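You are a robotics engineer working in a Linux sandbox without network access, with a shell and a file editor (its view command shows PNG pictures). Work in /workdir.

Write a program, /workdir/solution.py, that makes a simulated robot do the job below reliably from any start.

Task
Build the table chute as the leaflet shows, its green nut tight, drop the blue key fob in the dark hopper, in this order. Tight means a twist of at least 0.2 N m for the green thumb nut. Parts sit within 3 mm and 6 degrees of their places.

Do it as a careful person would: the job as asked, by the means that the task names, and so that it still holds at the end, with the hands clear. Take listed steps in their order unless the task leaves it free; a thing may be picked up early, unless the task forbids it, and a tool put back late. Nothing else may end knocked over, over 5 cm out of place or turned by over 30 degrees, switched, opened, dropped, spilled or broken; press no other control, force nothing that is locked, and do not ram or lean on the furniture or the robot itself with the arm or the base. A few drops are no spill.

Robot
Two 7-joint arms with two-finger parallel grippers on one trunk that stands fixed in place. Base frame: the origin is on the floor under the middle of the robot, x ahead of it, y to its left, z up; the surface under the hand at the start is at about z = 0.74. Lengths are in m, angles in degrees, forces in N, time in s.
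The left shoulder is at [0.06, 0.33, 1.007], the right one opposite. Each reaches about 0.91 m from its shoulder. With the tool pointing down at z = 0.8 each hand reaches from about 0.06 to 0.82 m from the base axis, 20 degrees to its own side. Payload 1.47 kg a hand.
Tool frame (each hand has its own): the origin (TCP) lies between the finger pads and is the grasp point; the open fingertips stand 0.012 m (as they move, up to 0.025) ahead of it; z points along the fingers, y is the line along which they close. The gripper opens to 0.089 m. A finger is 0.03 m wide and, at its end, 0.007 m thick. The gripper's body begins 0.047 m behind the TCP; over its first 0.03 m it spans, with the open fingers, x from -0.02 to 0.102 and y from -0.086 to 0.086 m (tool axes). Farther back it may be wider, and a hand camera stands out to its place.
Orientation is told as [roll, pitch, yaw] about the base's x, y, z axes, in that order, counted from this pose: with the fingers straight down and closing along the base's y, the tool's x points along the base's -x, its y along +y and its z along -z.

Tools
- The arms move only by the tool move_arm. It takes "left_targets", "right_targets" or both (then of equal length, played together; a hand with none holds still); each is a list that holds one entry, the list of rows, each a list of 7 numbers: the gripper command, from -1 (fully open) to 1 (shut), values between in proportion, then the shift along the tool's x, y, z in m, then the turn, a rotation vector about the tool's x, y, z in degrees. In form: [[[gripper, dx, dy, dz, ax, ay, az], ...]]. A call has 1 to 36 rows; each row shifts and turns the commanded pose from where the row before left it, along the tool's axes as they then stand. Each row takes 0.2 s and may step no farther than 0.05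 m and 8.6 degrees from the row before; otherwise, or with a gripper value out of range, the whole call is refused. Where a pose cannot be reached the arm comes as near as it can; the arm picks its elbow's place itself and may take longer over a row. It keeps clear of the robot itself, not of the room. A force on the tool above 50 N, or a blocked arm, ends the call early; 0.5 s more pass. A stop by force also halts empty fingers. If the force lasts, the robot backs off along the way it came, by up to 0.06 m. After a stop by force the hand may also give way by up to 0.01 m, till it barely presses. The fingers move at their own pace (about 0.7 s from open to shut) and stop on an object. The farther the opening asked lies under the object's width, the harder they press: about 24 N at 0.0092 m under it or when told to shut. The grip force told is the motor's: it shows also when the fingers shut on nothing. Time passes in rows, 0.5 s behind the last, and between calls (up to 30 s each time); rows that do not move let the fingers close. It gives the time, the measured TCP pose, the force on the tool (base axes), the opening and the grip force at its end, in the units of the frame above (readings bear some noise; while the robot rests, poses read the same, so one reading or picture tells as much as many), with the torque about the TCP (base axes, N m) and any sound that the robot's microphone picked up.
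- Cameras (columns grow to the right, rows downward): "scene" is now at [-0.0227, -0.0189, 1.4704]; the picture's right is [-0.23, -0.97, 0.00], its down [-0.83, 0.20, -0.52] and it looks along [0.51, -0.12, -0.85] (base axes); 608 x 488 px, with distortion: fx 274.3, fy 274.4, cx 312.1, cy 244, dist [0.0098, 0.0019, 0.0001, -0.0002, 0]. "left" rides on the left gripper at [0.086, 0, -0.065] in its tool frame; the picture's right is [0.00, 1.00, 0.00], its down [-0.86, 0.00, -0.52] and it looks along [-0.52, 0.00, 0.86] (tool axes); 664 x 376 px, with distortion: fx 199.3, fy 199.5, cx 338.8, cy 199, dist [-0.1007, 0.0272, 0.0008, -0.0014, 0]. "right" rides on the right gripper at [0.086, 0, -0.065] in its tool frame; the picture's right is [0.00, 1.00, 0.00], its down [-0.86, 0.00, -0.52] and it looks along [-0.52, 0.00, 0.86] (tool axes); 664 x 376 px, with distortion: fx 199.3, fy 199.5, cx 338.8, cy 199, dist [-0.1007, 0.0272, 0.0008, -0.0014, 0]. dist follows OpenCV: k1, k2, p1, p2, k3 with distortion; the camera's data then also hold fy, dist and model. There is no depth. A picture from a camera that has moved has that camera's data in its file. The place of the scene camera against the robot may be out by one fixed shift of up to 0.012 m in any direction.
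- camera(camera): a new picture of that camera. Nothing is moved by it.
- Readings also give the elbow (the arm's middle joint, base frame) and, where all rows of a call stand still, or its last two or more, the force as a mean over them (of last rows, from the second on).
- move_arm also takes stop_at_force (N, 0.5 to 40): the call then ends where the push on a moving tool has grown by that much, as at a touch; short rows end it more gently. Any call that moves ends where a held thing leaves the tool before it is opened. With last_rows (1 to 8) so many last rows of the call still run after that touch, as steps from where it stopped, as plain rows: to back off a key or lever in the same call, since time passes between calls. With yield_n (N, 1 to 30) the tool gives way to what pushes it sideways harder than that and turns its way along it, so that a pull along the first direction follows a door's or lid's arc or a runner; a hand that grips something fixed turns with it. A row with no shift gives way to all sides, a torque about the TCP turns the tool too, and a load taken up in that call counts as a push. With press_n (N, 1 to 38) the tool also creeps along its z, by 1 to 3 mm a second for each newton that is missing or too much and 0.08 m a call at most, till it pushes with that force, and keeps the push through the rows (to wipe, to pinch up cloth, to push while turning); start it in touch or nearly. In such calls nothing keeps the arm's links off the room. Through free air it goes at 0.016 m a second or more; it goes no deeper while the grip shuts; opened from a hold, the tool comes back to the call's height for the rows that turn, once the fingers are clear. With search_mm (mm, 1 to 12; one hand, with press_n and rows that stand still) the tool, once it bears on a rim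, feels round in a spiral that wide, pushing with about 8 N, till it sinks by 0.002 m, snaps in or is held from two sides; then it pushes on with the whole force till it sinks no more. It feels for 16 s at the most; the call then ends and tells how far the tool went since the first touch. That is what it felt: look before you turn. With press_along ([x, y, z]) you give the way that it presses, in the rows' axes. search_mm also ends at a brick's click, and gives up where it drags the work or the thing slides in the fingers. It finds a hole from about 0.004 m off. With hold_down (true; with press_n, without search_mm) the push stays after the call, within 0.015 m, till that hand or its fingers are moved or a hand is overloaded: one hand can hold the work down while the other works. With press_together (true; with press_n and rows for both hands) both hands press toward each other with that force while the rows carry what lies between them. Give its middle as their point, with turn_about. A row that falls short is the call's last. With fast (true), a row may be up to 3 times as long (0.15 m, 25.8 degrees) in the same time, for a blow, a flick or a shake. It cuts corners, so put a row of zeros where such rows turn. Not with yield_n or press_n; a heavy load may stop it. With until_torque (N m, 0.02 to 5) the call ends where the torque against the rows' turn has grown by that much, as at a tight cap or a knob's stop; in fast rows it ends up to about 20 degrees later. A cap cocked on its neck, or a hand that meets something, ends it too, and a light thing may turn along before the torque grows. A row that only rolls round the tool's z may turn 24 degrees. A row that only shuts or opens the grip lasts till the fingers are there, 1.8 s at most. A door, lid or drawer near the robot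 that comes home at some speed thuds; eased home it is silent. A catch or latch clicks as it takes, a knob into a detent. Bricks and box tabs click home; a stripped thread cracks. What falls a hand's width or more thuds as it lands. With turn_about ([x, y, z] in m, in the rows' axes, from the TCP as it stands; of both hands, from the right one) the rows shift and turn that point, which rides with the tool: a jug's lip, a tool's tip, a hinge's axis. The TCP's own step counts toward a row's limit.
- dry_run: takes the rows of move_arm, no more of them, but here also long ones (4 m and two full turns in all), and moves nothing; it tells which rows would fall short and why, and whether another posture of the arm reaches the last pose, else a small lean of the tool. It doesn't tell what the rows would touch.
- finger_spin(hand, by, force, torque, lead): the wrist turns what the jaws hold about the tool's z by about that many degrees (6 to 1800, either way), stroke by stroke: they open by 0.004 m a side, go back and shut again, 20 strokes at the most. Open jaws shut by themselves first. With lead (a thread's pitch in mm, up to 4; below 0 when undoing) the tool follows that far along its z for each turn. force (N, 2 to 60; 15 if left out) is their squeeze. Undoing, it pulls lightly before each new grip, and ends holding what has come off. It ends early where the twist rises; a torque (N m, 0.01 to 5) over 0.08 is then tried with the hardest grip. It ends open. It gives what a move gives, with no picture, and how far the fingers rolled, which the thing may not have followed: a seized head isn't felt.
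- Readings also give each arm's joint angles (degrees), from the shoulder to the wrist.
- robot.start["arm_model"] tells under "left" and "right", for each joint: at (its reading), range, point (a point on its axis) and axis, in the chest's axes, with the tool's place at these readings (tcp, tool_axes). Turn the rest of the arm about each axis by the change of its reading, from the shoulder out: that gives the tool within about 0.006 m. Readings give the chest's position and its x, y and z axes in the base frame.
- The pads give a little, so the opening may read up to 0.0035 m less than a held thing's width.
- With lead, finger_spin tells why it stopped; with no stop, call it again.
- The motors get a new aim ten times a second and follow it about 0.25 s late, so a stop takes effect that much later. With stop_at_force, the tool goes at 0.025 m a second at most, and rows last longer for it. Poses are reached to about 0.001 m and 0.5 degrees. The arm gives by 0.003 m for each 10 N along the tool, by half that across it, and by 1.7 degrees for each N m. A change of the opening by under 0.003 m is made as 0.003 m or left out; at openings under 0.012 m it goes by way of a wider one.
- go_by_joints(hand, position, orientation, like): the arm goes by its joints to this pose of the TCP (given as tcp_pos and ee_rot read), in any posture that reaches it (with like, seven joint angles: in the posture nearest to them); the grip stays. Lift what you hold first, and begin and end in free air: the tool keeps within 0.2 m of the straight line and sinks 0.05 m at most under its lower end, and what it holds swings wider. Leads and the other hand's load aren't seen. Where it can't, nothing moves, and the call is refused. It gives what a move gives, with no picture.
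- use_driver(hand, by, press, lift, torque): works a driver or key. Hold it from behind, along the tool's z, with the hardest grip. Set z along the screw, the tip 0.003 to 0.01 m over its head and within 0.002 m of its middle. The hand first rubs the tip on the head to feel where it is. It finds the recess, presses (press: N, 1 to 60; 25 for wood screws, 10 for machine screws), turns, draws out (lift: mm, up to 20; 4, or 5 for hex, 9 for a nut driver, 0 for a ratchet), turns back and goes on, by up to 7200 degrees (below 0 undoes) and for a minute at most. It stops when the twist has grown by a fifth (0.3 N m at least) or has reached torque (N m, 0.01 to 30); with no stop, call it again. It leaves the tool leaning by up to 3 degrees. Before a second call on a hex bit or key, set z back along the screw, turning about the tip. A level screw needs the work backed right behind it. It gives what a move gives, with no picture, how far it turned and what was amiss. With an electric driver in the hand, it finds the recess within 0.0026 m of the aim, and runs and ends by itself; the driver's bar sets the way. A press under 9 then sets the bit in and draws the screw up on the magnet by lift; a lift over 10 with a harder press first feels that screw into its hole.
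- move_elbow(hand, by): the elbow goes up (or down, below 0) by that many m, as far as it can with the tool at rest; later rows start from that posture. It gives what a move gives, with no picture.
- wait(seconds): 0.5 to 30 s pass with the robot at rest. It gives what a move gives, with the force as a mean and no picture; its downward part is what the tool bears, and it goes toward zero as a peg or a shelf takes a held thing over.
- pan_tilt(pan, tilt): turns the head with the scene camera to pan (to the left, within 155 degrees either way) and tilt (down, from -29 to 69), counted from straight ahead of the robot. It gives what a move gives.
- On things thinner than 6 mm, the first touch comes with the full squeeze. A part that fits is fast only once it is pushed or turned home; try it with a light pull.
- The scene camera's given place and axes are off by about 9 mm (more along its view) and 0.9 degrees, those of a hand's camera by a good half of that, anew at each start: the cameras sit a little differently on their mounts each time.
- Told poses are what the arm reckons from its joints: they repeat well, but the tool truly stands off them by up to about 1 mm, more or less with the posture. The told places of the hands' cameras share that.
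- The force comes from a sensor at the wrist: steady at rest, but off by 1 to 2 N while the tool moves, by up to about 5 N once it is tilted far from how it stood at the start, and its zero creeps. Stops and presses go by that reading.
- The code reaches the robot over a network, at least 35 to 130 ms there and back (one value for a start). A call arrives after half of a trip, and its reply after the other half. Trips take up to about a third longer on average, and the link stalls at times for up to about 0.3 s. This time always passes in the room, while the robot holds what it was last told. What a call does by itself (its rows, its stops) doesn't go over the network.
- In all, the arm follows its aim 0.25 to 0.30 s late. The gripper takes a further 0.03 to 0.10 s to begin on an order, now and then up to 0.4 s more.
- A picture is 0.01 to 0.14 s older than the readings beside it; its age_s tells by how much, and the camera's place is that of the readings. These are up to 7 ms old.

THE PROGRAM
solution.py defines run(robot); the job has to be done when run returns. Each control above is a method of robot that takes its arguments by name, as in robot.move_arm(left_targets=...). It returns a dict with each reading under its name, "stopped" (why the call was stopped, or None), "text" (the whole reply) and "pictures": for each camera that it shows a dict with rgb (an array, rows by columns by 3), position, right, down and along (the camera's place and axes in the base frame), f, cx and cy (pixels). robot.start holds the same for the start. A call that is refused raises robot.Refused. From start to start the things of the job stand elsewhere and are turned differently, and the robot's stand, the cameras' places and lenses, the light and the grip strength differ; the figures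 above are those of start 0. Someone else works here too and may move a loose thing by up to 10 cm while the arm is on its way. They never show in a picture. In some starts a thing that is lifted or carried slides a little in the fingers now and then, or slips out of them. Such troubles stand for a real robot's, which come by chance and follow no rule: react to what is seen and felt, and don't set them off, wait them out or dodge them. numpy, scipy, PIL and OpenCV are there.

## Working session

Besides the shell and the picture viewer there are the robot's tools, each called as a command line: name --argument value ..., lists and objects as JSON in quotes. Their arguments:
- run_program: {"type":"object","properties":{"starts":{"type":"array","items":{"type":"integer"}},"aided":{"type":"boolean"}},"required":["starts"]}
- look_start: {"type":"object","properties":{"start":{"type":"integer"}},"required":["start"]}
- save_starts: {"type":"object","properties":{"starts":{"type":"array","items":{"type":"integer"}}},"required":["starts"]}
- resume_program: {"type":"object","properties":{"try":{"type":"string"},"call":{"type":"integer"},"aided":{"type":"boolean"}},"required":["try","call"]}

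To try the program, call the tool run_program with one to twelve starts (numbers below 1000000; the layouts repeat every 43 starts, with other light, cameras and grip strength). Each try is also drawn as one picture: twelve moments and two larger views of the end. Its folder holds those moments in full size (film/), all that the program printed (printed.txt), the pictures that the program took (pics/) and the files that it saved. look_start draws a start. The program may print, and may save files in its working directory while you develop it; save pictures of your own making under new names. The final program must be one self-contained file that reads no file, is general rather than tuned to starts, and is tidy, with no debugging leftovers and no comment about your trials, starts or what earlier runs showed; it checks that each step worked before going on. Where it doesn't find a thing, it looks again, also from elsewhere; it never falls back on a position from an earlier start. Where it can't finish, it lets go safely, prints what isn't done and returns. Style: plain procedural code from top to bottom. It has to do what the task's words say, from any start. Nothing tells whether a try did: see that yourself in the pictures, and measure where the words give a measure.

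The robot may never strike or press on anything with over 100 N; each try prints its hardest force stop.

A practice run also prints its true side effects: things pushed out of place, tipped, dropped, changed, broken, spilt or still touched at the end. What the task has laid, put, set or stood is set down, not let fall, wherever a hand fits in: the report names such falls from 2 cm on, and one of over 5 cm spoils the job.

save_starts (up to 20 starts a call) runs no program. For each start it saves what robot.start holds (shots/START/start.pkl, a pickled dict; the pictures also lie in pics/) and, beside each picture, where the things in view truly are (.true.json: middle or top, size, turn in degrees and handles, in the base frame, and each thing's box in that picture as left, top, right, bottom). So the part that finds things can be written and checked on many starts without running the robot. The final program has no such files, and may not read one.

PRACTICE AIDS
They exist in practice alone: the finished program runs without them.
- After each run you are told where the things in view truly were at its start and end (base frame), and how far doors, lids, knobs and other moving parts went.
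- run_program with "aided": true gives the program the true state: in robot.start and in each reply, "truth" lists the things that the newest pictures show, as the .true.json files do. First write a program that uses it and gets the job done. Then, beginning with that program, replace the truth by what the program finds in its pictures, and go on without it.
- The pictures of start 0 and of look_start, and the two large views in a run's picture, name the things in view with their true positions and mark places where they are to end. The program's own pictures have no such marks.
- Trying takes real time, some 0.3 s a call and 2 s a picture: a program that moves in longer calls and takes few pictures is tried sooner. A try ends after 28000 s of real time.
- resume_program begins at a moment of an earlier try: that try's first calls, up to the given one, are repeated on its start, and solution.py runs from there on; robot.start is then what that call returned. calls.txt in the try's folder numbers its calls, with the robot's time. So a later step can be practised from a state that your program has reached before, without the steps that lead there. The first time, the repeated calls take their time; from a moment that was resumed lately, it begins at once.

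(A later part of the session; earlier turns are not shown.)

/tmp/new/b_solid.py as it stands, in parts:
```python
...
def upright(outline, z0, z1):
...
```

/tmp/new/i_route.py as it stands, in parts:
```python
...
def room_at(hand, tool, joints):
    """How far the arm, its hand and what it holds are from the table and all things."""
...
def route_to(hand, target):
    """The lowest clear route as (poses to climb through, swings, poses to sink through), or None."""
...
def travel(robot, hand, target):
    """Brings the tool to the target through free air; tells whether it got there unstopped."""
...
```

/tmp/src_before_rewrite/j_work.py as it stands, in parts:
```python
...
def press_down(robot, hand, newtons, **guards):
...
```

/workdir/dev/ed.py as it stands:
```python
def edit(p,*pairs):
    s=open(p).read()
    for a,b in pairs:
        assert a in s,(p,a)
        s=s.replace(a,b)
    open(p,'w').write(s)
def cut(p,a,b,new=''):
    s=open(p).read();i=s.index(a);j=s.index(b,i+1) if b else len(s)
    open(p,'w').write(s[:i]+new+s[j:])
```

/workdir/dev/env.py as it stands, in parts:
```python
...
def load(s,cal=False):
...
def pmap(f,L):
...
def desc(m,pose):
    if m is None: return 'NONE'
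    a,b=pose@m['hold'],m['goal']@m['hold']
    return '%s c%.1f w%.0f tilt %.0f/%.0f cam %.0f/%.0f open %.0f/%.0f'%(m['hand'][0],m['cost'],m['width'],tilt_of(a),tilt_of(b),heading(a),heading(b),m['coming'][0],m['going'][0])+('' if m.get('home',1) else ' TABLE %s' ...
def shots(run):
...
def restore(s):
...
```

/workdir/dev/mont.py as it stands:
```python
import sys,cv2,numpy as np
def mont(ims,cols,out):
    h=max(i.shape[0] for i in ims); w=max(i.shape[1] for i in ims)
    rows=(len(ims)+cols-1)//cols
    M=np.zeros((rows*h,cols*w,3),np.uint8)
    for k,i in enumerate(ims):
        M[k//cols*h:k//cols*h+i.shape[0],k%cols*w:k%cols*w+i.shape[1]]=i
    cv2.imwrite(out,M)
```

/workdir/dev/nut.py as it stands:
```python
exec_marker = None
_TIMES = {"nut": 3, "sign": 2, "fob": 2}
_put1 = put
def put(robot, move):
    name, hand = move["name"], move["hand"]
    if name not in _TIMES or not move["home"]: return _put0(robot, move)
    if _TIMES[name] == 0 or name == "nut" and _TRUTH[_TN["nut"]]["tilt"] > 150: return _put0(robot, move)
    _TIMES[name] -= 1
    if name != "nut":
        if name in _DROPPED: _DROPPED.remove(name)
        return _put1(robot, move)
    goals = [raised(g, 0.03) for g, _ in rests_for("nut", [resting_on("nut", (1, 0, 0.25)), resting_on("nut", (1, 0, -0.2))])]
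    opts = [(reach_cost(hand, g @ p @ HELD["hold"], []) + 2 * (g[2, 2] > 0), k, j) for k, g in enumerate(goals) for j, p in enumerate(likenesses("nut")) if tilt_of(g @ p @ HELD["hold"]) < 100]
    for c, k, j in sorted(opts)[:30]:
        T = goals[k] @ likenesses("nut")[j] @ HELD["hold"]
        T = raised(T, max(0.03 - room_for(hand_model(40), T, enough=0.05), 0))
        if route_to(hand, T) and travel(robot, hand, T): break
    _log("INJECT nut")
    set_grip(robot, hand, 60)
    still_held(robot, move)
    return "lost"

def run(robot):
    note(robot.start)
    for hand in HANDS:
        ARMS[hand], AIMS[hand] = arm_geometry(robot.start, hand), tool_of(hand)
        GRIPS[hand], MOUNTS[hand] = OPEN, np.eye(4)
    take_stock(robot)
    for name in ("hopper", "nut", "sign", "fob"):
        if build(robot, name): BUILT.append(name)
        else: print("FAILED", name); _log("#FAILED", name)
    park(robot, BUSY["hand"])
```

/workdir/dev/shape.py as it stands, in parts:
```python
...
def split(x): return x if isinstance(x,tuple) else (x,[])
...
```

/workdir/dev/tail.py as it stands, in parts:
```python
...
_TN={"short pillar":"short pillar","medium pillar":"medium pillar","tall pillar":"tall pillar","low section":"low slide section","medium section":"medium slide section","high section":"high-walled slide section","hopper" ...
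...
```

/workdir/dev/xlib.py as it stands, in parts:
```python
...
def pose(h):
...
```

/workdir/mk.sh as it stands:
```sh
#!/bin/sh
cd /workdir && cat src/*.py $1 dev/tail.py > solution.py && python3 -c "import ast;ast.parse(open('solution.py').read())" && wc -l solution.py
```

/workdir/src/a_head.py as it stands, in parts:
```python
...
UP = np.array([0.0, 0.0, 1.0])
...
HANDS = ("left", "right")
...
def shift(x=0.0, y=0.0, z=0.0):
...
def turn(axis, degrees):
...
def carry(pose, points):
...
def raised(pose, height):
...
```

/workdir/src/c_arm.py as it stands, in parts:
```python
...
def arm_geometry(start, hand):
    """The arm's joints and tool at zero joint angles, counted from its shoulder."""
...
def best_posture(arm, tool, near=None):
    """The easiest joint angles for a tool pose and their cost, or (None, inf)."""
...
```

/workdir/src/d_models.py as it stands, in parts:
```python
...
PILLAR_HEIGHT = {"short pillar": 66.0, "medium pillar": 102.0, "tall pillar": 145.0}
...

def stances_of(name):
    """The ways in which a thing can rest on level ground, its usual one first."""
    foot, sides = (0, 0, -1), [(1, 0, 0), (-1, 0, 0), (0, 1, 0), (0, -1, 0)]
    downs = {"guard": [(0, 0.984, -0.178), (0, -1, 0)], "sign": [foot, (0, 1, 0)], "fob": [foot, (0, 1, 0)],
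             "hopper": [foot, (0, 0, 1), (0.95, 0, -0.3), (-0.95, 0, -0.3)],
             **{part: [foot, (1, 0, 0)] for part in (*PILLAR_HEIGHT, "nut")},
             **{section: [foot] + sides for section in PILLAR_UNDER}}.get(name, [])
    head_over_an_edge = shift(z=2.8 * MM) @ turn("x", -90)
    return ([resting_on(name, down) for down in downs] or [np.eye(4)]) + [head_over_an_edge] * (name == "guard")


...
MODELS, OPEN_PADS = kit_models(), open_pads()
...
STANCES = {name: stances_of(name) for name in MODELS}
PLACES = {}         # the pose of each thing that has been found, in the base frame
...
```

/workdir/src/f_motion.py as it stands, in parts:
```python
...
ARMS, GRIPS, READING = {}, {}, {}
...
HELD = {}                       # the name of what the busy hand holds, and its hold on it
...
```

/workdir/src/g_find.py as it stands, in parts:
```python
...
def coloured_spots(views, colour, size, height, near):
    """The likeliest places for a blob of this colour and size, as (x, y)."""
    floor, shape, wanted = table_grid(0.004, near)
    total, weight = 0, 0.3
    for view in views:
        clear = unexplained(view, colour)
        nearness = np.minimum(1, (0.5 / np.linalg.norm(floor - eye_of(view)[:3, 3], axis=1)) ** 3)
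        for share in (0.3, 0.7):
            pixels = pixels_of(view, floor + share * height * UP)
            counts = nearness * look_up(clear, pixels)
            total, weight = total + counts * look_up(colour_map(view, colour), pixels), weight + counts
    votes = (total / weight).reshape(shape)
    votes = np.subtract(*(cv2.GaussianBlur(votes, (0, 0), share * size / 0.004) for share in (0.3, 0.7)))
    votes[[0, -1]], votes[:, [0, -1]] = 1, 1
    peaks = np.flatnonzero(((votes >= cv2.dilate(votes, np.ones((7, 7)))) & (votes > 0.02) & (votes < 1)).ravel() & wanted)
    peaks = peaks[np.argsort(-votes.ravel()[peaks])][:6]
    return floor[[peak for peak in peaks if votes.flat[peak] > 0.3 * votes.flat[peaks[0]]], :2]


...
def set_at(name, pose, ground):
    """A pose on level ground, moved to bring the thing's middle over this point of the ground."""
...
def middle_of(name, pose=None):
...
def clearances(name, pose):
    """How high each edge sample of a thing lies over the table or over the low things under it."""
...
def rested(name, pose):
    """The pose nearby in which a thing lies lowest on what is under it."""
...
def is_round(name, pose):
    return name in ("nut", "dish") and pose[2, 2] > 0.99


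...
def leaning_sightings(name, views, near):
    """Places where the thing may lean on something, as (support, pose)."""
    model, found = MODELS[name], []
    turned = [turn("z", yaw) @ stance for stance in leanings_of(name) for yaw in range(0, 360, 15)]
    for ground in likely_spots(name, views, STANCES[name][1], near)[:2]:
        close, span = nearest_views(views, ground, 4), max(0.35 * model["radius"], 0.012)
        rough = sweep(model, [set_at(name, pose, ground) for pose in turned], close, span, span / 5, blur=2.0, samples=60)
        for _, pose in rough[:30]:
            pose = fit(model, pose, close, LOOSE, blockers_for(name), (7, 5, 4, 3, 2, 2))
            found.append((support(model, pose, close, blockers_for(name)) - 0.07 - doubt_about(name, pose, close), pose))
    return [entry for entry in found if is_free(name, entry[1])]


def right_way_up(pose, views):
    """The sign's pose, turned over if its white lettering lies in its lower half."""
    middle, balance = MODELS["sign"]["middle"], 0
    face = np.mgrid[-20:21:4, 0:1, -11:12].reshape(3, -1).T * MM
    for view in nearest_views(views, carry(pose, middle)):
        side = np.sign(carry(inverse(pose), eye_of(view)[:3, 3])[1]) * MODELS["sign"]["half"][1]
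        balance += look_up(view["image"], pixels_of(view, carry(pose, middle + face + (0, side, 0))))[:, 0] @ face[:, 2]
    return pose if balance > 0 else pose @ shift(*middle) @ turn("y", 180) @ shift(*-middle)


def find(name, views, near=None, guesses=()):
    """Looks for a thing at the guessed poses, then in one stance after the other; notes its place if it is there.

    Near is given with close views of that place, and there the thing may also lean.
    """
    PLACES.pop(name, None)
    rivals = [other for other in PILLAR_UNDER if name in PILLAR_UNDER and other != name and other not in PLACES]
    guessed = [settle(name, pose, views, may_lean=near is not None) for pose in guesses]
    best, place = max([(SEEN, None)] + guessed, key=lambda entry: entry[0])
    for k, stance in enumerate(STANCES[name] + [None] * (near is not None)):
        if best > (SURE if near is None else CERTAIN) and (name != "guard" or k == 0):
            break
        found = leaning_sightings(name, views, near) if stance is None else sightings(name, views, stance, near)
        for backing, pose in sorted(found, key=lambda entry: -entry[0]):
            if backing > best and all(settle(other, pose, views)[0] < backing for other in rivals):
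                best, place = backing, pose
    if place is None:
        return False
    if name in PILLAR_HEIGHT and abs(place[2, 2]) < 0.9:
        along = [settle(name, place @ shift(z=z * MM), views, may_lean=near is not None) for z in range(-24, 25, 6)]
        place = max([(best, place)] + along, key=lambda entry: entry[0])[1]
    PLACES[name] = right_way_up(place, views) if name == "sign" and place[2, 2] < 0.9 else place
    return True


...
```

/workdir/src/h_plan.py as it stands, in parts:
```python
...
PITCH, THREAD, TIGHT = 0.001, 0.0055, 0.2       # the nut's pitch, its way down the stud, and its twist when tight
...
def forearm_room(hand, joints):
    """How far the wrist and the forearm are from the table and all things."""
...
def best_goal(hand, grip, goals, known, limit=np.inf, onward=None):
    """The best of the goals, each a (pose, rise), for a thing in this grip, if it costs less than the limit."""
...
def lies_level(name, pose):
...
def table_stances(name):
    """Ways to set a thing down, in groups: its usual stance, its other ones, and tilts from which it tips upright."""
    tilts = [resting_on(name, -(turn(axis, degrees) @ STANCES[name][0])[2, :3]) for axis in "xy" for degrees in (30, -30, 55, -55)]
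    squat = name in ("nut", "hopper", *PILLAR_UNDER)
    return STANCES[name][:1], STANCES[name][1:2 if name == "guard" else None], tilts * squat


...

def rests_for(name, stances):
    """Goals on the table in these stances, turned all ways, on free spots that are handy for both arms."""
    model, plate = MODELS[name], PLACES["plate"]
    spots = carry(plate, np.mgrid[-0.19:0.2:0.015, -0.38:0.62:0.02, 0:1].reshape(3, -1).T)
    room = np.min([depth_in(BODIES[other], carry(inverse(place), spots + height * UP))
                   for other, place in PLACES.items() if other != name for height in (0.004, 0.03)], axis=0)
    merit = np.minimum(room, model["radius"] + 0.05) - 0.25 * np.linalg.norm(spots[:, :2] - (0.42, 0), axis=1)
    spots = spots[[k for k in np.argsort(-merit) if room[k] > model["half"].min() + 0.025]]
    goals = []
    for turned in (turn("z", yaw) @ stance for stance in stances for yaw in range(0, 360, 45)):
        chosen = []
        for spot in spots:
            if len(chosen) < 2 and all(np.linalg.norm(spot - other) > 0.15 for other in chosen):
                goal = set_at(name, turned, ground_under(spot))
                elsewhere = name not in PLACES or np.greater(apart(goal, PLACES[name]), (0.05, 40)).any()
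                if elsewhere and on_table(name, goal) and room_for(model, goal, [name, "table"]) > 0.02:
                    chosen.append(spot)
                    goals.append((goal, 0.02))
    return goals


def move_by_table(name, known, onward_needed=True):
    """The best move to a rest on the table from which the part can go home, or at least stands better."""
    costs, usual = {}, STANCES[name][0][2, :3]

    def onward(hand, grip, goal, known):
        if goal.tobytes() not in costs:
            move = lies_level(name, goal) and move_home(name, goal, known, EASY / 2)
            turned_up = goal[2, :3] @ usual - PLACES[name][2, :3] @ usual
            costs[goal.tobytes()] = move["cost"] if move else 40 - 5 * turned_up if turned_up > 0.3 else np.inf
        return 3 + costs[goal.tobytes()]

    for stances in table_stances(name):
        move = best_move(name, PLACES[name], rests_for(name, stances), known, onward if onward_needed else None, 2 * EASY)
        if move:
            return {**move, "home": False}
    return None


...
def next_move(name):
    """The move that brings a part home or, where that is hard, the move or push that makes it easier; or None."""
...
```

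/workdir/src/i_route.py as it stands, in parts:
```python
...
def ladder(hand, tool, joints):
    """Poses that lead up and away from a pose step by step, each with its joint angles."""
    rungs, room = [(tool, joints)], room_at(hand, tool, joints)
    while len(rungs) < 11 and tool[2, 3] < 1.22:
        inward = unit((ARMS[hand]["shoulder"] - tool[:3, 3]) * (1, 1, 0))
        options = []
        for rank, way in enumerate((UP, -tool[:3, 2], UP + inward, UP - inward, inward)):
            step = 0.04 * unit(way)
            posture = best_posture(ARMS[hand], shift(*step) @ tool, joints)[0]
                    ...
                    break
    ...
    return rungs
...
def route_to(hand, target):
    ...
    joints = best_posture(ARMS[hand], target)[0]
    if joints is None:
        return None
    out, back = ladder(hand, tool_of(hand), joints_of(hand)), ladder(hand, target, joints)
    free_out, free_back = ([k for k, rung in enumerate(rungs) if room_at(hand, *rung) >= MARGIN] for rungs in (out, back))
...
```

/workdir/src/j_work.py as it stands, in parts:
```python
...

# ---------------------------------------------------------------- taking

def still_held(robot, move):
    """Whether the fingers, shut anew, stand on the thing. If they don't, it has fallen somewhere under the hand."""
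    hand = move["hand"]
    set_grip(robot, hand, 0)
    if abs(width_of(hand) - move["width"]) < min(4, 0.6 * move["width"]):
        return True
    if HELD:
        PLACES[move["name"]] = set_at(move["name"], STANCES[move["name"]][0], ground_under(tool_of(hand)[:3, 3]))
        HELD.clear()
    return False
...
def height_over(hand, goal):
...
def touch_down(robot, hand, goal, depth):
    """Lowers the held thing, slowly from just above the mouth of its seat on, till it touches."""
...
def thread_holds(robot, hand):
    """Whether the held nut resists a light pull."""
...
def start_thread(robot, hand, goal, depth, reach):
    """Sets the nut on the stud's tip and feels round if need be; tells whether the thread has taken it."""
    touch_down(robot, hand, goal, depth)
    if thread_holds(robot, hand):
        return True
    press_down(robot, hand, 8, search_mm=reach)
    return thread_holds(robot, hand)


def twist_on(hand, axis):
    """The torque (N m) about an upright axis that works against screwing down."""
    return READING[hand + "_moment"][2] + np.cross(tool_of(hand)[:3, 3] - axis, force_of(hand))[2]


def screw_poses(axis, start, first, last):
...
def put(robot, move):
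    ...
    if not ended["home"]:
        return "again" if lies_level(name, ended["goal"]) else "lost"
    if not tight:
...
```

```bash
cd /workdir; cp -r src /tmp/src_bak_0330; cat > /tmp/e.py <<'EOF'
exec(open('dev/ed.py').read())
edit('src/d_models.py',
('''             **{part: [foot, (1, 0, 0)] for part in (*PILLAR_HEIGHT, "nut")},''',
 '''             "nut": [foot, (1, 0, 0), (0, 0, 1)], **{pillar: [foot, (1, 0, 0)] for pillar in PILLAR_HEIGHT},'''),
('''def stances_of(name):''',
 '''def turned_over(name):
    """The half turn about a thing's middle that swaps its top and its foot."""
    middle = MODELS[name]["middle"]
    return shift(*middle) @ turn("y", 180) @ shift(*-middle)


def stances_of(name):'''))
edit('src/g_find.py',
('''    total, weight = 0, 0.3
''','''    total, weight = np.zeros(len(floor)), 0.3
'''),
('''    return name in ("nut", "dish") and pose[2, 2] > 0.99''','''    return name in ("nut", "dish") and abs(pose[2, 2]) > 0.99'''),
('''        for _, pose in rough[:30]:''','''        for _, pose in rough[:30 if close else 0]:'''),
('''    return pose if balance > 0 else pose @ shift(*middle) @ turn("y", 180) @ shift(*-middle)''',
 '''    return pose if balance > 0 else pose @ turned_over("sign")'''),
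('''    Near is given with close views of that place, and there the thing may also lean.
''','''    Near is given with close views of that place, and there the thing may also lean. The nut looks the same
    from both ends, so it keeps the end up that it had in the first guess.
'''),
('''    PLACES[name] = right_way_up(''','''    if name == "nut" and place[:3, 2] @ (guesses[0][:3, 2] if guesses else UP) < 0:
        place = place @ turned_over(name)
    PLACES[name] = right_way_up('''))
edit('src/h_plan.py',
('''    for stances in table_stances(name):
        best = best or best_goal(hand, {**grip, "home": False}, rests_for(name, stances), {})
''','''    for gap in (0, 0.008):
        for stances in table_stances(name):
            best = best or best_goal(hand, {**grip, "home": False}, rests_for(name, stances, gap), {})
'''),
('''def rests_for(name, stances):
    """Goals on the table in these stances, turned all ways, on free spots that are handy for both arms."""''',
'''def rests_for(name, stances, gap=0.0):
    """Goals on the table, or a gap over it, in these stances, turned all ways, on free spots that are handy for both arms."""'''),
('''goals.append((goal, 0.02))''','''goals.append((raised(goal, gap), 0.02))'''))
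edit('src/i_route.py',
('''        for rank, way in enumerate((UP, -tool[:3, 2], UP + inward, UP - inward, inward)):''',
 '''        aside = np.cross(UP, inward)
        for rank, way in enumerate((UP, -tool[:3, 2], UP + inward, UP - inward, inward, aside, -aside, -inward)):'''),
('''        options = []
        aside = np.cross(UP, inward)
''','''        aside, options = np.cross(UP, inward), []
'''),
('''    if joints is None:
        return None
    out, back''','''    if joints is None or room_at(hand, target, joints) < -0.003:
        return None
    out, back'''))
edit('src/j_work.py',
('''    if HELD:
        PLACES[move["name"]] = set_at''','''    if HELD:
        FALLEN.append(move["name"])
        PLACES[move["name"]] = set_at'''),
('''    """Sets the nut on the stud's tip and feels round if need be; tells whether the thread has taken it."""
    touch_down(robot, hand, goal, depth)
    if thread_holds(robot, hand):
        return True
    press_down(robot, hand, 8, search_mm=reach)
    return thread_holds(robot, hand)
''','''    """Sets the nut on the stud's tip and feels round if need be; tells whether the thread has taken it.

    A nut that has fallen may be upside down. Then it slips all the way down the stud, and that is noted in the hold.
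    """
    touch_down(robot, hand, goal, depth)
    height, holds = height_over(hand, goal), thread_holds(robot, hand)
    if not holds and height > THREAD / 2:
        press_down(robot, hand, 8, search_mm=reach)
        height, holds = height_over(hand, goal), thread_holds(robot, hand)
    if not holds and height < THREAD / 2 and "nut" in FALLEN:
        HELD["hold"] = turned_over("nut") @ HELD["hold"]
    return holds
'''),
('''        return "again" if lies_level(name, ended["goal"]) else "lost"''',
 '''        return "again" if lies_level(name, PLACES[name]) and clearances(name, PLACES[name]).min() < 0.003 else "lost"'''),
('''# ---------------------------------------------------------------- taking

''','''# ---------------------------------------------------------------- taking

FALLEN = []                         # the things that have slipped out of the fingers


'''))
EOF
python3 /tmp/e.py && sed -i 's/or name == "nut" and _TRUTH\[_TN\["nut"\]\]\["tilt"\] > 150: return/or name == "nut" and (_TRUTH[_TN["nut"]]["tilt"] > 150 or _FLIPPED): return/' dev/nut.py && python3 - <<'EOF'
exec(open('/workdir/dev/ed.py').read())
edit('/workdir/dev/nut.py',
('exec_marker = None\n_TIMES = {"nut": 3, "sign": 2, "fob": 2}','_FLIPPED = []\n_TIMES = {"nut": 3, "sign": 0, "fob": 0}'),
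('    if _TIMES[name] == 0 or name','    if name == "nut" and _TRUTH[_TN["nut"]]["tilt"] > 150: _FLIPPED.append(1)\n    if _TIMES[name] == 0 or name'),
('        if route_to(hand, T) and travel(robot, hand, T): break','        J = best_posture(ARMS[hand], T)[0]\n        if J is None or room_at(hand, T, J) < 0.015 or forearm_room(hand, J) < 0.03: continue\n        if route_to(hand, T):\n            travel(robot, hand, T); break'),
('("hopper", "nut", "sign", "fob")','("hopper", "nut")'))
EOF
python3 dev/t14.py | sed -n '8,16p'; ./mk.sh "dev/drops.py dev/nut.py"
```

```text
[0.439 0.11  0.875] [ 19.392   7.325   8.83  122.716   4.176  59.056  26.   ] 0.008179992780224325
[0.419 0.075 0.875] [ 27.328   7.289   5.706 122.78    5.519  58.61   30.   ] 0.01853780306141077
[0.419 0.075 0.915] [ 33.181   4.075  -0.429 119.609   5.982  64.991  30.   ] 0.014269811143283628
[0.396 0.092 0.944] [ 27.356  -2.934   5.088 122.89    6.01   68.727  30.   ] 0.02
[0.396 0.092 0.984] [ 20.865  -4.891  11.158 118.213   6.42   75.315  30.   ] 0.02
[0.396 0.092 1.024] [ 16.167  -6.018  15.328 112.695   6.828  81.871  30.   ] 0.02
[0.396 0.092 1.064] [ 10.511  -6.338  20.337 106.292   7.262  88.44   30.   ] 0.02
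[0.396 0.092 1.104] [27.385 -5.179  4.422 98.969  5.66  94.821 32.   ] 0.02
[0.396 0.092 1.144] [ 14.327  -3.59   16.781  90.395   6.293 101.697  32.   ] 0.02
2239 solution.py
```

run_program --starts '[9,17,22,4]' --aided true

```text
start 9: the program ran to its end; ended at 965 s after 359 calls; force stops 0; side effects: none; picture: runs/020_start9/film.png
truly, at the start (base frame, m): short pillar middle [0.497, 0.283, 0.773], turned 87.0 degrees; low slide section middle [0.66, 0.132, 0.774], turned -77.0 degrees; medium pillar middle [0.765, 0.281, 0.797], turned -98.0 degrees; medium slide section middle [0.615, 0.258, 0.777], turned -88.0 degrees; tall pillar middle [0.774, 0.34, 0.818], turned -98.0 degrees; high-walled slide section middle [0.774, 0.102, 0.781], turned -17.0 degrees; dark hopper middle [0.719, -0.335, 0.762], turned -50.0 degrees; green sign middle [0.495, -0.445, 0.763], turned -84.0 degrees; orange dish guard middle [0.556, -0.38, 0.748], turned -89.0 degrees; green thumb nut middle [0.742, -0.504, 0.747], turned 172.0 degrees; blue key fob middle [0.48, -0.303, 0.755], turned -84.0 degrees; dark hopper top [0.697, -0.353, 0.754], turned -50.0 degrees
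truly, at the end (base frame, m): short pillar middle [0.497, 0.283, 0.773], turned 87.0 degrees; low slide section middle [0.66, 0.132, 0.774], turned -77.0 degrees; medium pillar middle [0.765, 0.281, 0.797], turned -98.0 degrees; medium slide section middle [0.615, 0.258, 0.777], turned -88.0 degrees; tall pillar middle [0.774, 0.34, 0.818], turned -98.0 degrees; high-walled slide section middle [0.774, 0.102, 0.781], turned -17.0 degrees; dark hopper middle [0.667, 0.012, 0.981], turned -90.0 degrees; green sign middle [0.495, -0.445, 0.763], turned -84.0 degrees; orange dish guard middle [0.556, -0.38, 0.748], turned -89.0 degrees; green thumb nut middle [0.452, 0.163, 0.747], turned -10.0 degrees; blue key fob middle [0.48, -0.303, 0.755], turned -84.0 degrees; dark hopper top [0.64, 0.012, 0.97], turned -90.0 degrees
FAILED nut

start 17: the program ran to its end; ended at 1191 s after 454 calls; force stops 0; side effects: none; picture: runs/020_start17/film.png
truly, at the start (base frame, m): short pillar middle [0.414, 0.143, 0.773], turned 35.0 degrees; low slide section middle [0.51, 0.157, 0.774], turned -67.0 degrees; medium pillar middle [0.676, 0.289, 0.797], turned -103.0 degrees; medium slide section middle [0.54, 0.355, 0.777], turned -59.0 degrees; tall pillar middle [0.689, 0.347, 0.818], turned -103.0 degrees; high-walled slide section middle [0.419, 0.322, 0.781], turned -134.0 degrees; dark hopper middle [0.667, -0.396, 0.762], turned 67.0 degrees; green sign middle [0.419, -0.427, 0.763], turned -92.0 degrees; orange dish guard middle [0.651, -0.19, 0.752], turned -125.0 degrees; green thumb nut middle [0.51, -0.434, 0.747], turned 67.0 degrees; blue key fob middle [0.424, -0.284, 0.755], turned -92.0 degrees; dark hopper top [0.693, -0.407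, 0.754], turned 67.0 degrees; clear dish middle [0.442, -0.024, 0.768], turned 123.0 degrees; print board middle [0.421, -0.359, 0.751], turned -92.0 degrees
truly, at the end (base frame, m): short pillar middle [0.414, 0.143, 0.773], turned 35.0 degrees; low slide section middle [0.51, 0.157, 0.774], turned -67.0 degrees; medium pillar middle [0.676, 0.289, 0.797], turned -103.0 degrees; medium slide section middle [0.54, 0.355, 0.777], turned -59.0 degrees; tall pillar middle [0.689, 0.347, 0.818], turned -103.0 degrees; high-walled slide section middle [0.419, 0.322, 0.781], turned -134.0 degrees; dark hopper middle [0.617, 0.062, 0.981], turned -90.0 degrees; green sign middle [0.419, -0.427, 0.763], turned -92.0 degrees; orange dish guard middle [0.651, -0.19, 0.752], turned -125.0 degrees; green thumb nut middle [0.445, 0.094, 0.747], turned 36.0 degrees; blue key fob middle [0.424, -0.284, 0.755], turned -92.0 degrees; dark hopper top [0.59, 0.062, 0.97], turned -90.0 degrees
FAILED nut

start 22: the program ran to its end; ended at 373 s after 212 calls; force stops 0; side effects: slide nut on the floor; picture: runs/020_start22/film.png
truly, at the start (base frame, m): short pillar middle [0.502, 0.217, 0.773], turned -127.0 degrees; low slide section middle [0.526, 0.128, 0.774], turned -92.0 degrees; medium pillar middle [0.656, 0.192, 0.797], turned -67.0 degrees; medium slide section middle [0.412, 0.126, 0.777], turned -85.0 degrees; tall pillar middle [0.633, 0.248, 0.818], turned -67.0 degrees; high-walled slide section middle [0.422, 0.242, 0.781], turned -178.0 degrees; dark hopper middle [0.585, -0.409, 0.762], turned 90.0 degrees; green sign middle [0.373, -0.416, 0.763], turned -104.0 degrees; orange dish guard middle [0.313, -0.106, 0.737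], turned -92.0 degrees; green thumb nut middle [0.523, -0.582, 0.747], turned 100.0 degrees; blue key fob middle [0.406, -0.277, 0.755], turned -104.0 degrees; dark hopper top [0.613, -0.409, 0.754], turned 90.0 degrees; clear dish middle [0.54, -0.216, 0.772], turned -90.0 degrees; print board middle [0.389, -0.35, 0.751], turned -104.0 degrees
truly, at the end (base frame, m): short pillar middle [0.502, 0.217, 0.773], turned -127.0 degrees; low slide section middle [0.526, 0.128, 0.774], turned -92.0 degrees; medium pillar middle [0.656, 0.192, 0.797], turned -67.0 degrees; medium slide section middle [0.412, 0.126, 0.777], turned -85.0 degrees; tall pillar middle [0.633, 0.248, 0.818], turned -67.0 degrees; high-walled slide section middle [0.422, 0.242, 0.781], turned -178.0 degrees; dark hopper middle [0.567, 0.013, 0.981], turned -90.0 degrees; green sign middle [0.373, -0.416, 0.763], turned -104.0 degrees; orange dish guard middle [0.311, -0.105, 0.737], turned -90.0 degrees; blue key fob middle [0.406, -0.277, 0.755], turned -104.0 degrees; dark hopper top [0.54, 0.013, 0.97], turned -90.0 degrees; print board middle [0.389, -0.35, 0.751], turned -104.0 degrees
FAILED nut

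start 4: the program ran to its end; ended at 1133 s after 423 calls; force stops 0; side effects: none; picture: runs/020_start4/film.png
truly, at the start (base frame, m): short pillar middle [0.453, -0.036, 0.781], turned 99.0 degrees; low slide section middle [0.426, 0.194, 0.774], turned -113.0 degrees; medium pillar middle [0.548, 0.271, 0.797], turned -90.0 degrees; medium slide section middle [0.428, 0.327, 0.777], turned -101.0 degrees; tall pillar middle [0.548, 0.331, 0.818], turned -90.0 degrees; high-walled slide section middle [0.303, 0.25, 0.781], turned 71.0 degrees; dark hopper middle [0.486, -0.366, 0.762], turned -120.0 degrees; green sign middle [0.304, -0.313, 0.763], turned -92.0 degrees; orange dish guard middle [0.321, -0.496, 0.745], turned 97.0 degrees; green thumb nut middle [0.533, -0.543, 0.747], turned -120.0 degrees; blue key fob middle [0.308, -0.17, 0.755], turned -92.0 degrees; dark hopper top [0.462, -0.352, 0.754], turned -120.0 degrees; pillar board middle [0.548, 0.271, 0.751], turned -90.0 degrees; chute leaflet middle [0.735, -0.124, 0.873], turned -100.0 degrees; clear dish middle [0.44, -0.166, 0.772], turned -90.0 degrees; print board middle [0.306, -0.245, 0.751], turned -92.0 degrees
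truly, at the end (base frame, m): short pillar middle [0.453, -0.036, 0.781], turned 99.0 degrees; low slide section middle [0.426, 0.194, 0.774], turned -113.0 degrees; medium pillar middle [0.548, 0.271, 0.797], turned -90.0 degrees; medium slide section middle [0.428, 0.327, 0.777], turned -101.0 degrees; tall pillar middle [0.548, 0.331, 0.818], turned -90.0 degrees; high-walled slide section middle [0.303, 0.25, 0.781], turned 71.0 degrees; dark hopper middle [0.467, 0.063, 0.981], turned -90.0 degrees; green sign middle [0.304, -0.313, 0.763], turned -92.0 degrees; orange dish guard middle [0.321, -0.496, 0.745], turned 97.0 degrees; green thumb nut middle [0.296, 0.015, 0.747], turned 61.0 degrees; blue key fob middle [0.308, -0.17, 0.755], turned -92.0 degrees; dark hopper top [0.44, 0.063, 0.97], turned -90.0 degrees
FAILED nut
```

```bash
cd /workdir; for r in 9 17; do echo == $r; grep -E 'next_move|INJECT|search_near|start_thread|goal_for_held|= put|= take (again|lost)|tighten|REFUSED' runs/020_start$r/dev.txt | sed 's/  */ /g' | cut -c1-170 | tail -n +3; done
```

```text
== 9
 66 148.0 = next_move <nut right c8.3 w27 tilt 30/30 cam -29/45 open 47/47> cpu5
 79 176.4 INJECT nut
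 81 178.9 = put lost 
 90 192.6 = search_near True true [ 540. -250. 747.] tilt 180 err [ 0.9 0.8 -0.5] tilt 0 cpu1
 90 192.6 = next_move <nut left c8.3 w27 tilt 20/20 cam -15/-15 open 47/47> cpu12
 117 254.0 = start_thread False 
 118 255.7 = goal_for_held <nut left c1.8 w27 tilt 160/20 cam -165/-60 open 47/47> TABLE [ 465.6 -195.4 753. ] 
 129 274.4 = put again cpu1
 129 274.4 = next_move <nut left c2.8 w27 tilt 0/0 cam -135/-45 open 47/47> TABLE [480.7 104.6 753. ] cpu233
 149 335.0 = put again 
 149 335.0 = next_move <nut left c2.8 w27 tilt 0/0 cam -45/-45 open 47/47> TABLE [450.7 164.6 753. ] cpu168
 168 392.1 = put again 
 168 392.1 = next_move <nut left c2.8 w27 tilt 0/0 cam -45/-45 open 47/47> TABLE [480.7 104.6 753. ] cpu158
 187 449.1 = put again 
 187 449.1 = next_move <nut left c2.8 w27 tilt 0/0 cam -45/-45 open 47/47> TABLE [450.7 164.6 753. ] cpu166
 206 506.3 = put again 
 206 506.3 = next_move <nut left c2.8 w27 tilt 0/0 cam -45/-45 open 47/47> TABLE [480.7 104.6 753. ] cpu165
 225 563.3 = put again 
 225 563.3 = next_move <nut left c2.8 w27 tilt 0/0 cam -45/-45 open 47/47> TABLE [450.7 164.6 753. ] cpu174
 244 620.3 = put again 
 244 620.3 = next_move <nut left c2.8 w27 tilt 0/0 cam -45/-45 open 47/47> TABLE [480.7 104.6 753. ] cpu167
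 263 677.8 = put again 
 263 677.8 = next_move <nut left c2.8 w27 tilt 0/0 cam -45/-45 open 47/47> TABLE [450.7 164.6 753. ] cpu174
 282 734.7 = put again 
 282 734.7 = next_move <nut left c2.8 w27 tilt 0/0 cam -45/-45 open 47/47> TABLE [480.7 104.6 753. ] cpu176
 301 791.8 = put again 
 301 791.8 = next_move <nut left c2.8 w27 tilt 0/0 cam -45/-45 open 47/47> TABLE [450.7 164.6 753. ] cpu155
 320 848.6 = put again 
 320 848.6 = next_move <nut left c2.8 w27 tilt 0/0 cam -45/-45 open 47/47> TABLE [480.7 104.6 753. ] cpu163
 339 905.7 = put again 
 339 905.7 = next_move <nut left c2.8 w27 tilt 0/0 cam -45/-45 open 47/47> TABLE [450.7 164.6 753. ] cpu149
 358 962.8 = put again 
== 17
 65 138.6 = search_near True true [ 679. -338. 762.] tilt 0 err [ 0.3 2.2 -0. ] tilt 0 cpu32
 65 138.6 = next_move <hopper right c2.5 w32 tilt 20/20 cam -5/180 open 52/52> cpu1
 80 194.1 = goal_for_held <hopper right c1.4 w32 tilt 16/16 cam -90/0 open 52/52> TABLE [ 758. -364.8 740. ] 
 91 214.0 = put again cpu2
 91 214.0 = next_move <hopper right c2.7 w32 tilt 20/20 cam 0/180 open 52/52> cpu1
 102 228.5 !REFUSED go_by_joints it found no way there; nothing moved
 117 253.7 = put home 
 117 253.7 = next_move <nut right c8.3 w27 tilt 30/30 cam -137/45 open 47/47> cpu7
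 130 287.2 INJECT nut
 132 289.9 = put lost 
 142 303.6 = search_near True true [ 463. -157. 747.] tilt 180 err [-0.9 2.8 -0.5] tilt 0 cpu1
 142 303.6 = next_move <nut left c4.6 w27 tilt 10/10 cam -75/30 open 47/47> cpu13
 167 364.8 = start_thread False 
 168 366.4 = goal_for_held <nut left c1.2 w27 tilt 170/10 cam -105/105 open 47/47> TABLE [445.4 95.5 753. ] 
 179 385.7 = put again cpu2
 179 385.7 = next_move <nut left c2.8 w27 tilt 0/0 cam 90/-90 open 47/47> TABLE [445.4 95.5 753. ] cpu164
 200 450.2 = put again 
 200 450.2 = next_move <nut left c2.8 w27 tilt 0/0 cam -90/90 open 47/47> TABLE [445.4 95.5 753. ] cpu156
 220 512.2 = put again 
 220 512.2 = next_move <nut left c2.8 w27 tilt 0/0 cam 90/-90 open 47/47> TABLE [445.4 95.5 753. ] cpu148
 240 574.1 = put again 
 240 574.1 = next_move <nut left c2.8 w27 tilt 0/0 cam -90/90 open 47/47> TABLE [445.4 95.5 753. ] cpu149
 260 635.8 = put again 
 260 635.8 = next_move <nut left c2.8 w27 tilt 0/0 cam 90/-90 open 47/47> TABLE [445.4 95.5 753. ] cpu160
 280 697.5 = put again 
 280 697.5 = next_move <nut left c2.8 w27 tilt 0/0 cam -90/90 open 47/47> TABLE [445.4 95.5 753. ] cpu158
 295 750.2 = goal_for_held <nut left c0.3 w27 tilt 178/2 cam -90/-90 open 47/47> TABLE [445.4 95.5 761. ] 
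 306 772.0 = put lost cpu2
 317 786.5 = search_near True true [445. 93. 749.] tilt 179 err [ 1.4 1. -1.8] tilt 178 
 317 786.5 = next_move <nut left c4.3 w27 tilt 2/0 cam -49/-90 open 39/47> TABLE [445.4 95.5 753. ] cpu315
 340 851.7 = put again 
 340 851.7 = next_move <nut left c6.5 w27 tilt 0/0 cam -30/105 open 34/47> TABLE [445.4 95.5 753. ] cpu169
 363 918.0 = put again 
 363 918.0 = next_move <nut left c6.5 w27 tilt 0/0 cam -30/105 open 34/47> TABLE [445.4 95.5 753. ] cpu150
 386 986.3 = put again 
 386 986.3 = next_move <nut left c2.8 w27 tilt 0/0 cam -60/75 open 47/47> TABLE [445.4 95.5 753. ] cpu160
 409 1056.0 = put again 
 409 1056.0 = next_move <nut left c2.8 w27 tilt 0/0 cam -90/90 open 47/47> TABLE [445.4 95.5 753. ] cpu135
 432 1126.0 = put again 
 432 1126.0 = next_move <nut left c2.8 w27 tilt 0/0 cam 90/-90 open 47/47> TABLE [445.4 95.5 753. ] cpu133
 452 1187.4 = put again 
```

```bash
cd /workdir; cat > /tmp/e.py <<'EOF'
exec(open('dev/ed.py').read())
edit('src/h_plan.py',
('''    for gap in (0, 0.008):
        for stances in table_stances(name):
            best = best or best_goal(hand, {**grip, "home": False}, rests_for(name, stances, gap), {})
''','''    for stances in table_stances(name):
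        best = best or best_goal(hand, {**grip, "home": False}, rests_for(name, stances), {})
'''),
('''def rests_for(name, stances, gap=0.0):
    """Goals on the table, or a gap over it, in these stances, turned all ways, on free spots that are handy for both arms."""''',
'''def rests_for(name, stances):
    """Goals on the table in these stances, turned all ways, on free spots that are handy for both arms."""'''),
('''goals.append((raised(goal, gap), 0.02))''','''goals.append((goal, 0.02))'''),
('''    """Ways to set a thing down, in groups: its usual stance, its other ones, and tilts from which it tips upright."""''',
'''    """Ways to set a thing down, in groups: its usual stance, its other ones, tilts from which it tips upright,
    and stances a little over the table, for when the fingers reach it first."""'''),
('''    return STANCES[name][:1], STANCES[name][1:2 if name == "guard" else None], tilts * squat''',
'''    stances = STANCES[name][:2 if name == "guard" else None]
    return stances[:1], stances[1:], tilts * squat, [raised(stance, 0.006) for stance in stances]'''))
EOF
python3 /tmp/e.py; cat > dev/t16.py <<'EOF'
exec(open('dev/env.py').read())
def f(a):
    run,call=a
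    S=shots(run);c=min(k for k in S if k>=call);s=S[c];restore(s)
    st=pickle.load(open('shots/%s/start.pkl'%run.split('start')[1],'rb'))
    for h in HANDS: ARMS[h]=arm_geometry(st,h)
    o=''
    for k in range(3):
        t=time.time();m=next_move('nut');o+='%s %s z %s -> %s z %s %.0fs\n'%(run,middle_of('nut'),PLACES['nut'][2,:3],desc(m,PLACES['nut']),m['goal'][2,:],time.time()-t)
        if m['home']: break
        PLACES['nut']=set_at('nut',rested('nut',m['goal']) if lies_level('nut',m['goal']) else STANCES['nut'][0],np.r_[middle_of('nut',m['goal'])[:2],0]);PLACES['nut'][2,3]+=0.74-carry(PLACES['nut'],MODELS['nut']['corners'])[:,2].min()
    return o
pmap(f,[('020_start9',131),('020_start17',181),('020_start4',400)])
EOF
timeout 560 python3 dev/t16.py
```

```text
020_start9 [ 0.466 -0.195  0.747] z [-0.  0. -1.] -> r c44.0 w27 tilt 60/30 cam 135/-0 open 47/47 TABLE [ 0.47 -0.2   0.76] z [-1.    0.    0.    0.76] 81s
020_start9 [ 0.466 -0.195  0.753] z [-0.991 -0.131  0.   ] -> r c42.5 w27 tilt 13/25 cam -1/-0 open 47/47 TABLE [ 0.53 -0.18  0.75] z [-0.819  0.     0.574  0.751] 99s
020_start9 [ 0.526 -0.175  0.746] z [0. 0. 1.] -> l c8.0 w27 tilt 20/20 cam -45/-15 open 47/47 z [0.    0.    1.    0.976] 14s
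multiprocessing.pool.RemoteTraceback: 
"""
Traceback (most recent call last):
  File "/workdir/dev/t16.py", line 9, in f
    t=time.time();m=next_move('nut');o+='%s %s z %s -> %s z %s %.0fs\n'%(run,middle_of('nut'),PLACES['nut'][2,:3],desc(m,PLACES['nut']),m['goal'][2,:],time.time()-t)
                                                                                                                  ~~~~^^^^^^^^^^^^^^^^^
  File "<string>", line 48, in desc
KeyError: 'hold'
"""

The above exception was the direct cause of the following exception:

Traceback (most recent call last):
  File "/workdir/dev/t16.py", line 13, in <module>
    pmap(f,[('020_start9',131),('020_start17',181),('020_start4',400)])
    ~~~~^^^^^^^^^^^^^^^^^^^^^^^^^^^^^^^^^^^^^^^^^^^^^^^^^^^^^^^^^^^^^^^
  File "<string>", line 37, in pmap
KeyError: 'hold'
```

```bash
cd /workdir; sed -i "s/^    if m is None: return 'NONE'/    if m is None: return 'NONE'\n    if 'way' in m: return 'SHOVE %s c%.1f'%(m['name'],m['cost'])/" dev/env.py; sed -i "s/m\['goal'\]\[2,:\],time/m.get('goal',np.eye(4))[2,:],time/; s/if m\['home'\]: break/if m.get('home',1): break/; s/\[('020_start9',131),/[/" dev/t16.py; (timeout 1500 python3 dev/t16.py > /tmp/t16.txt 2>&1 &); ./mk.sh
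```

```text
2165 solution.py
```

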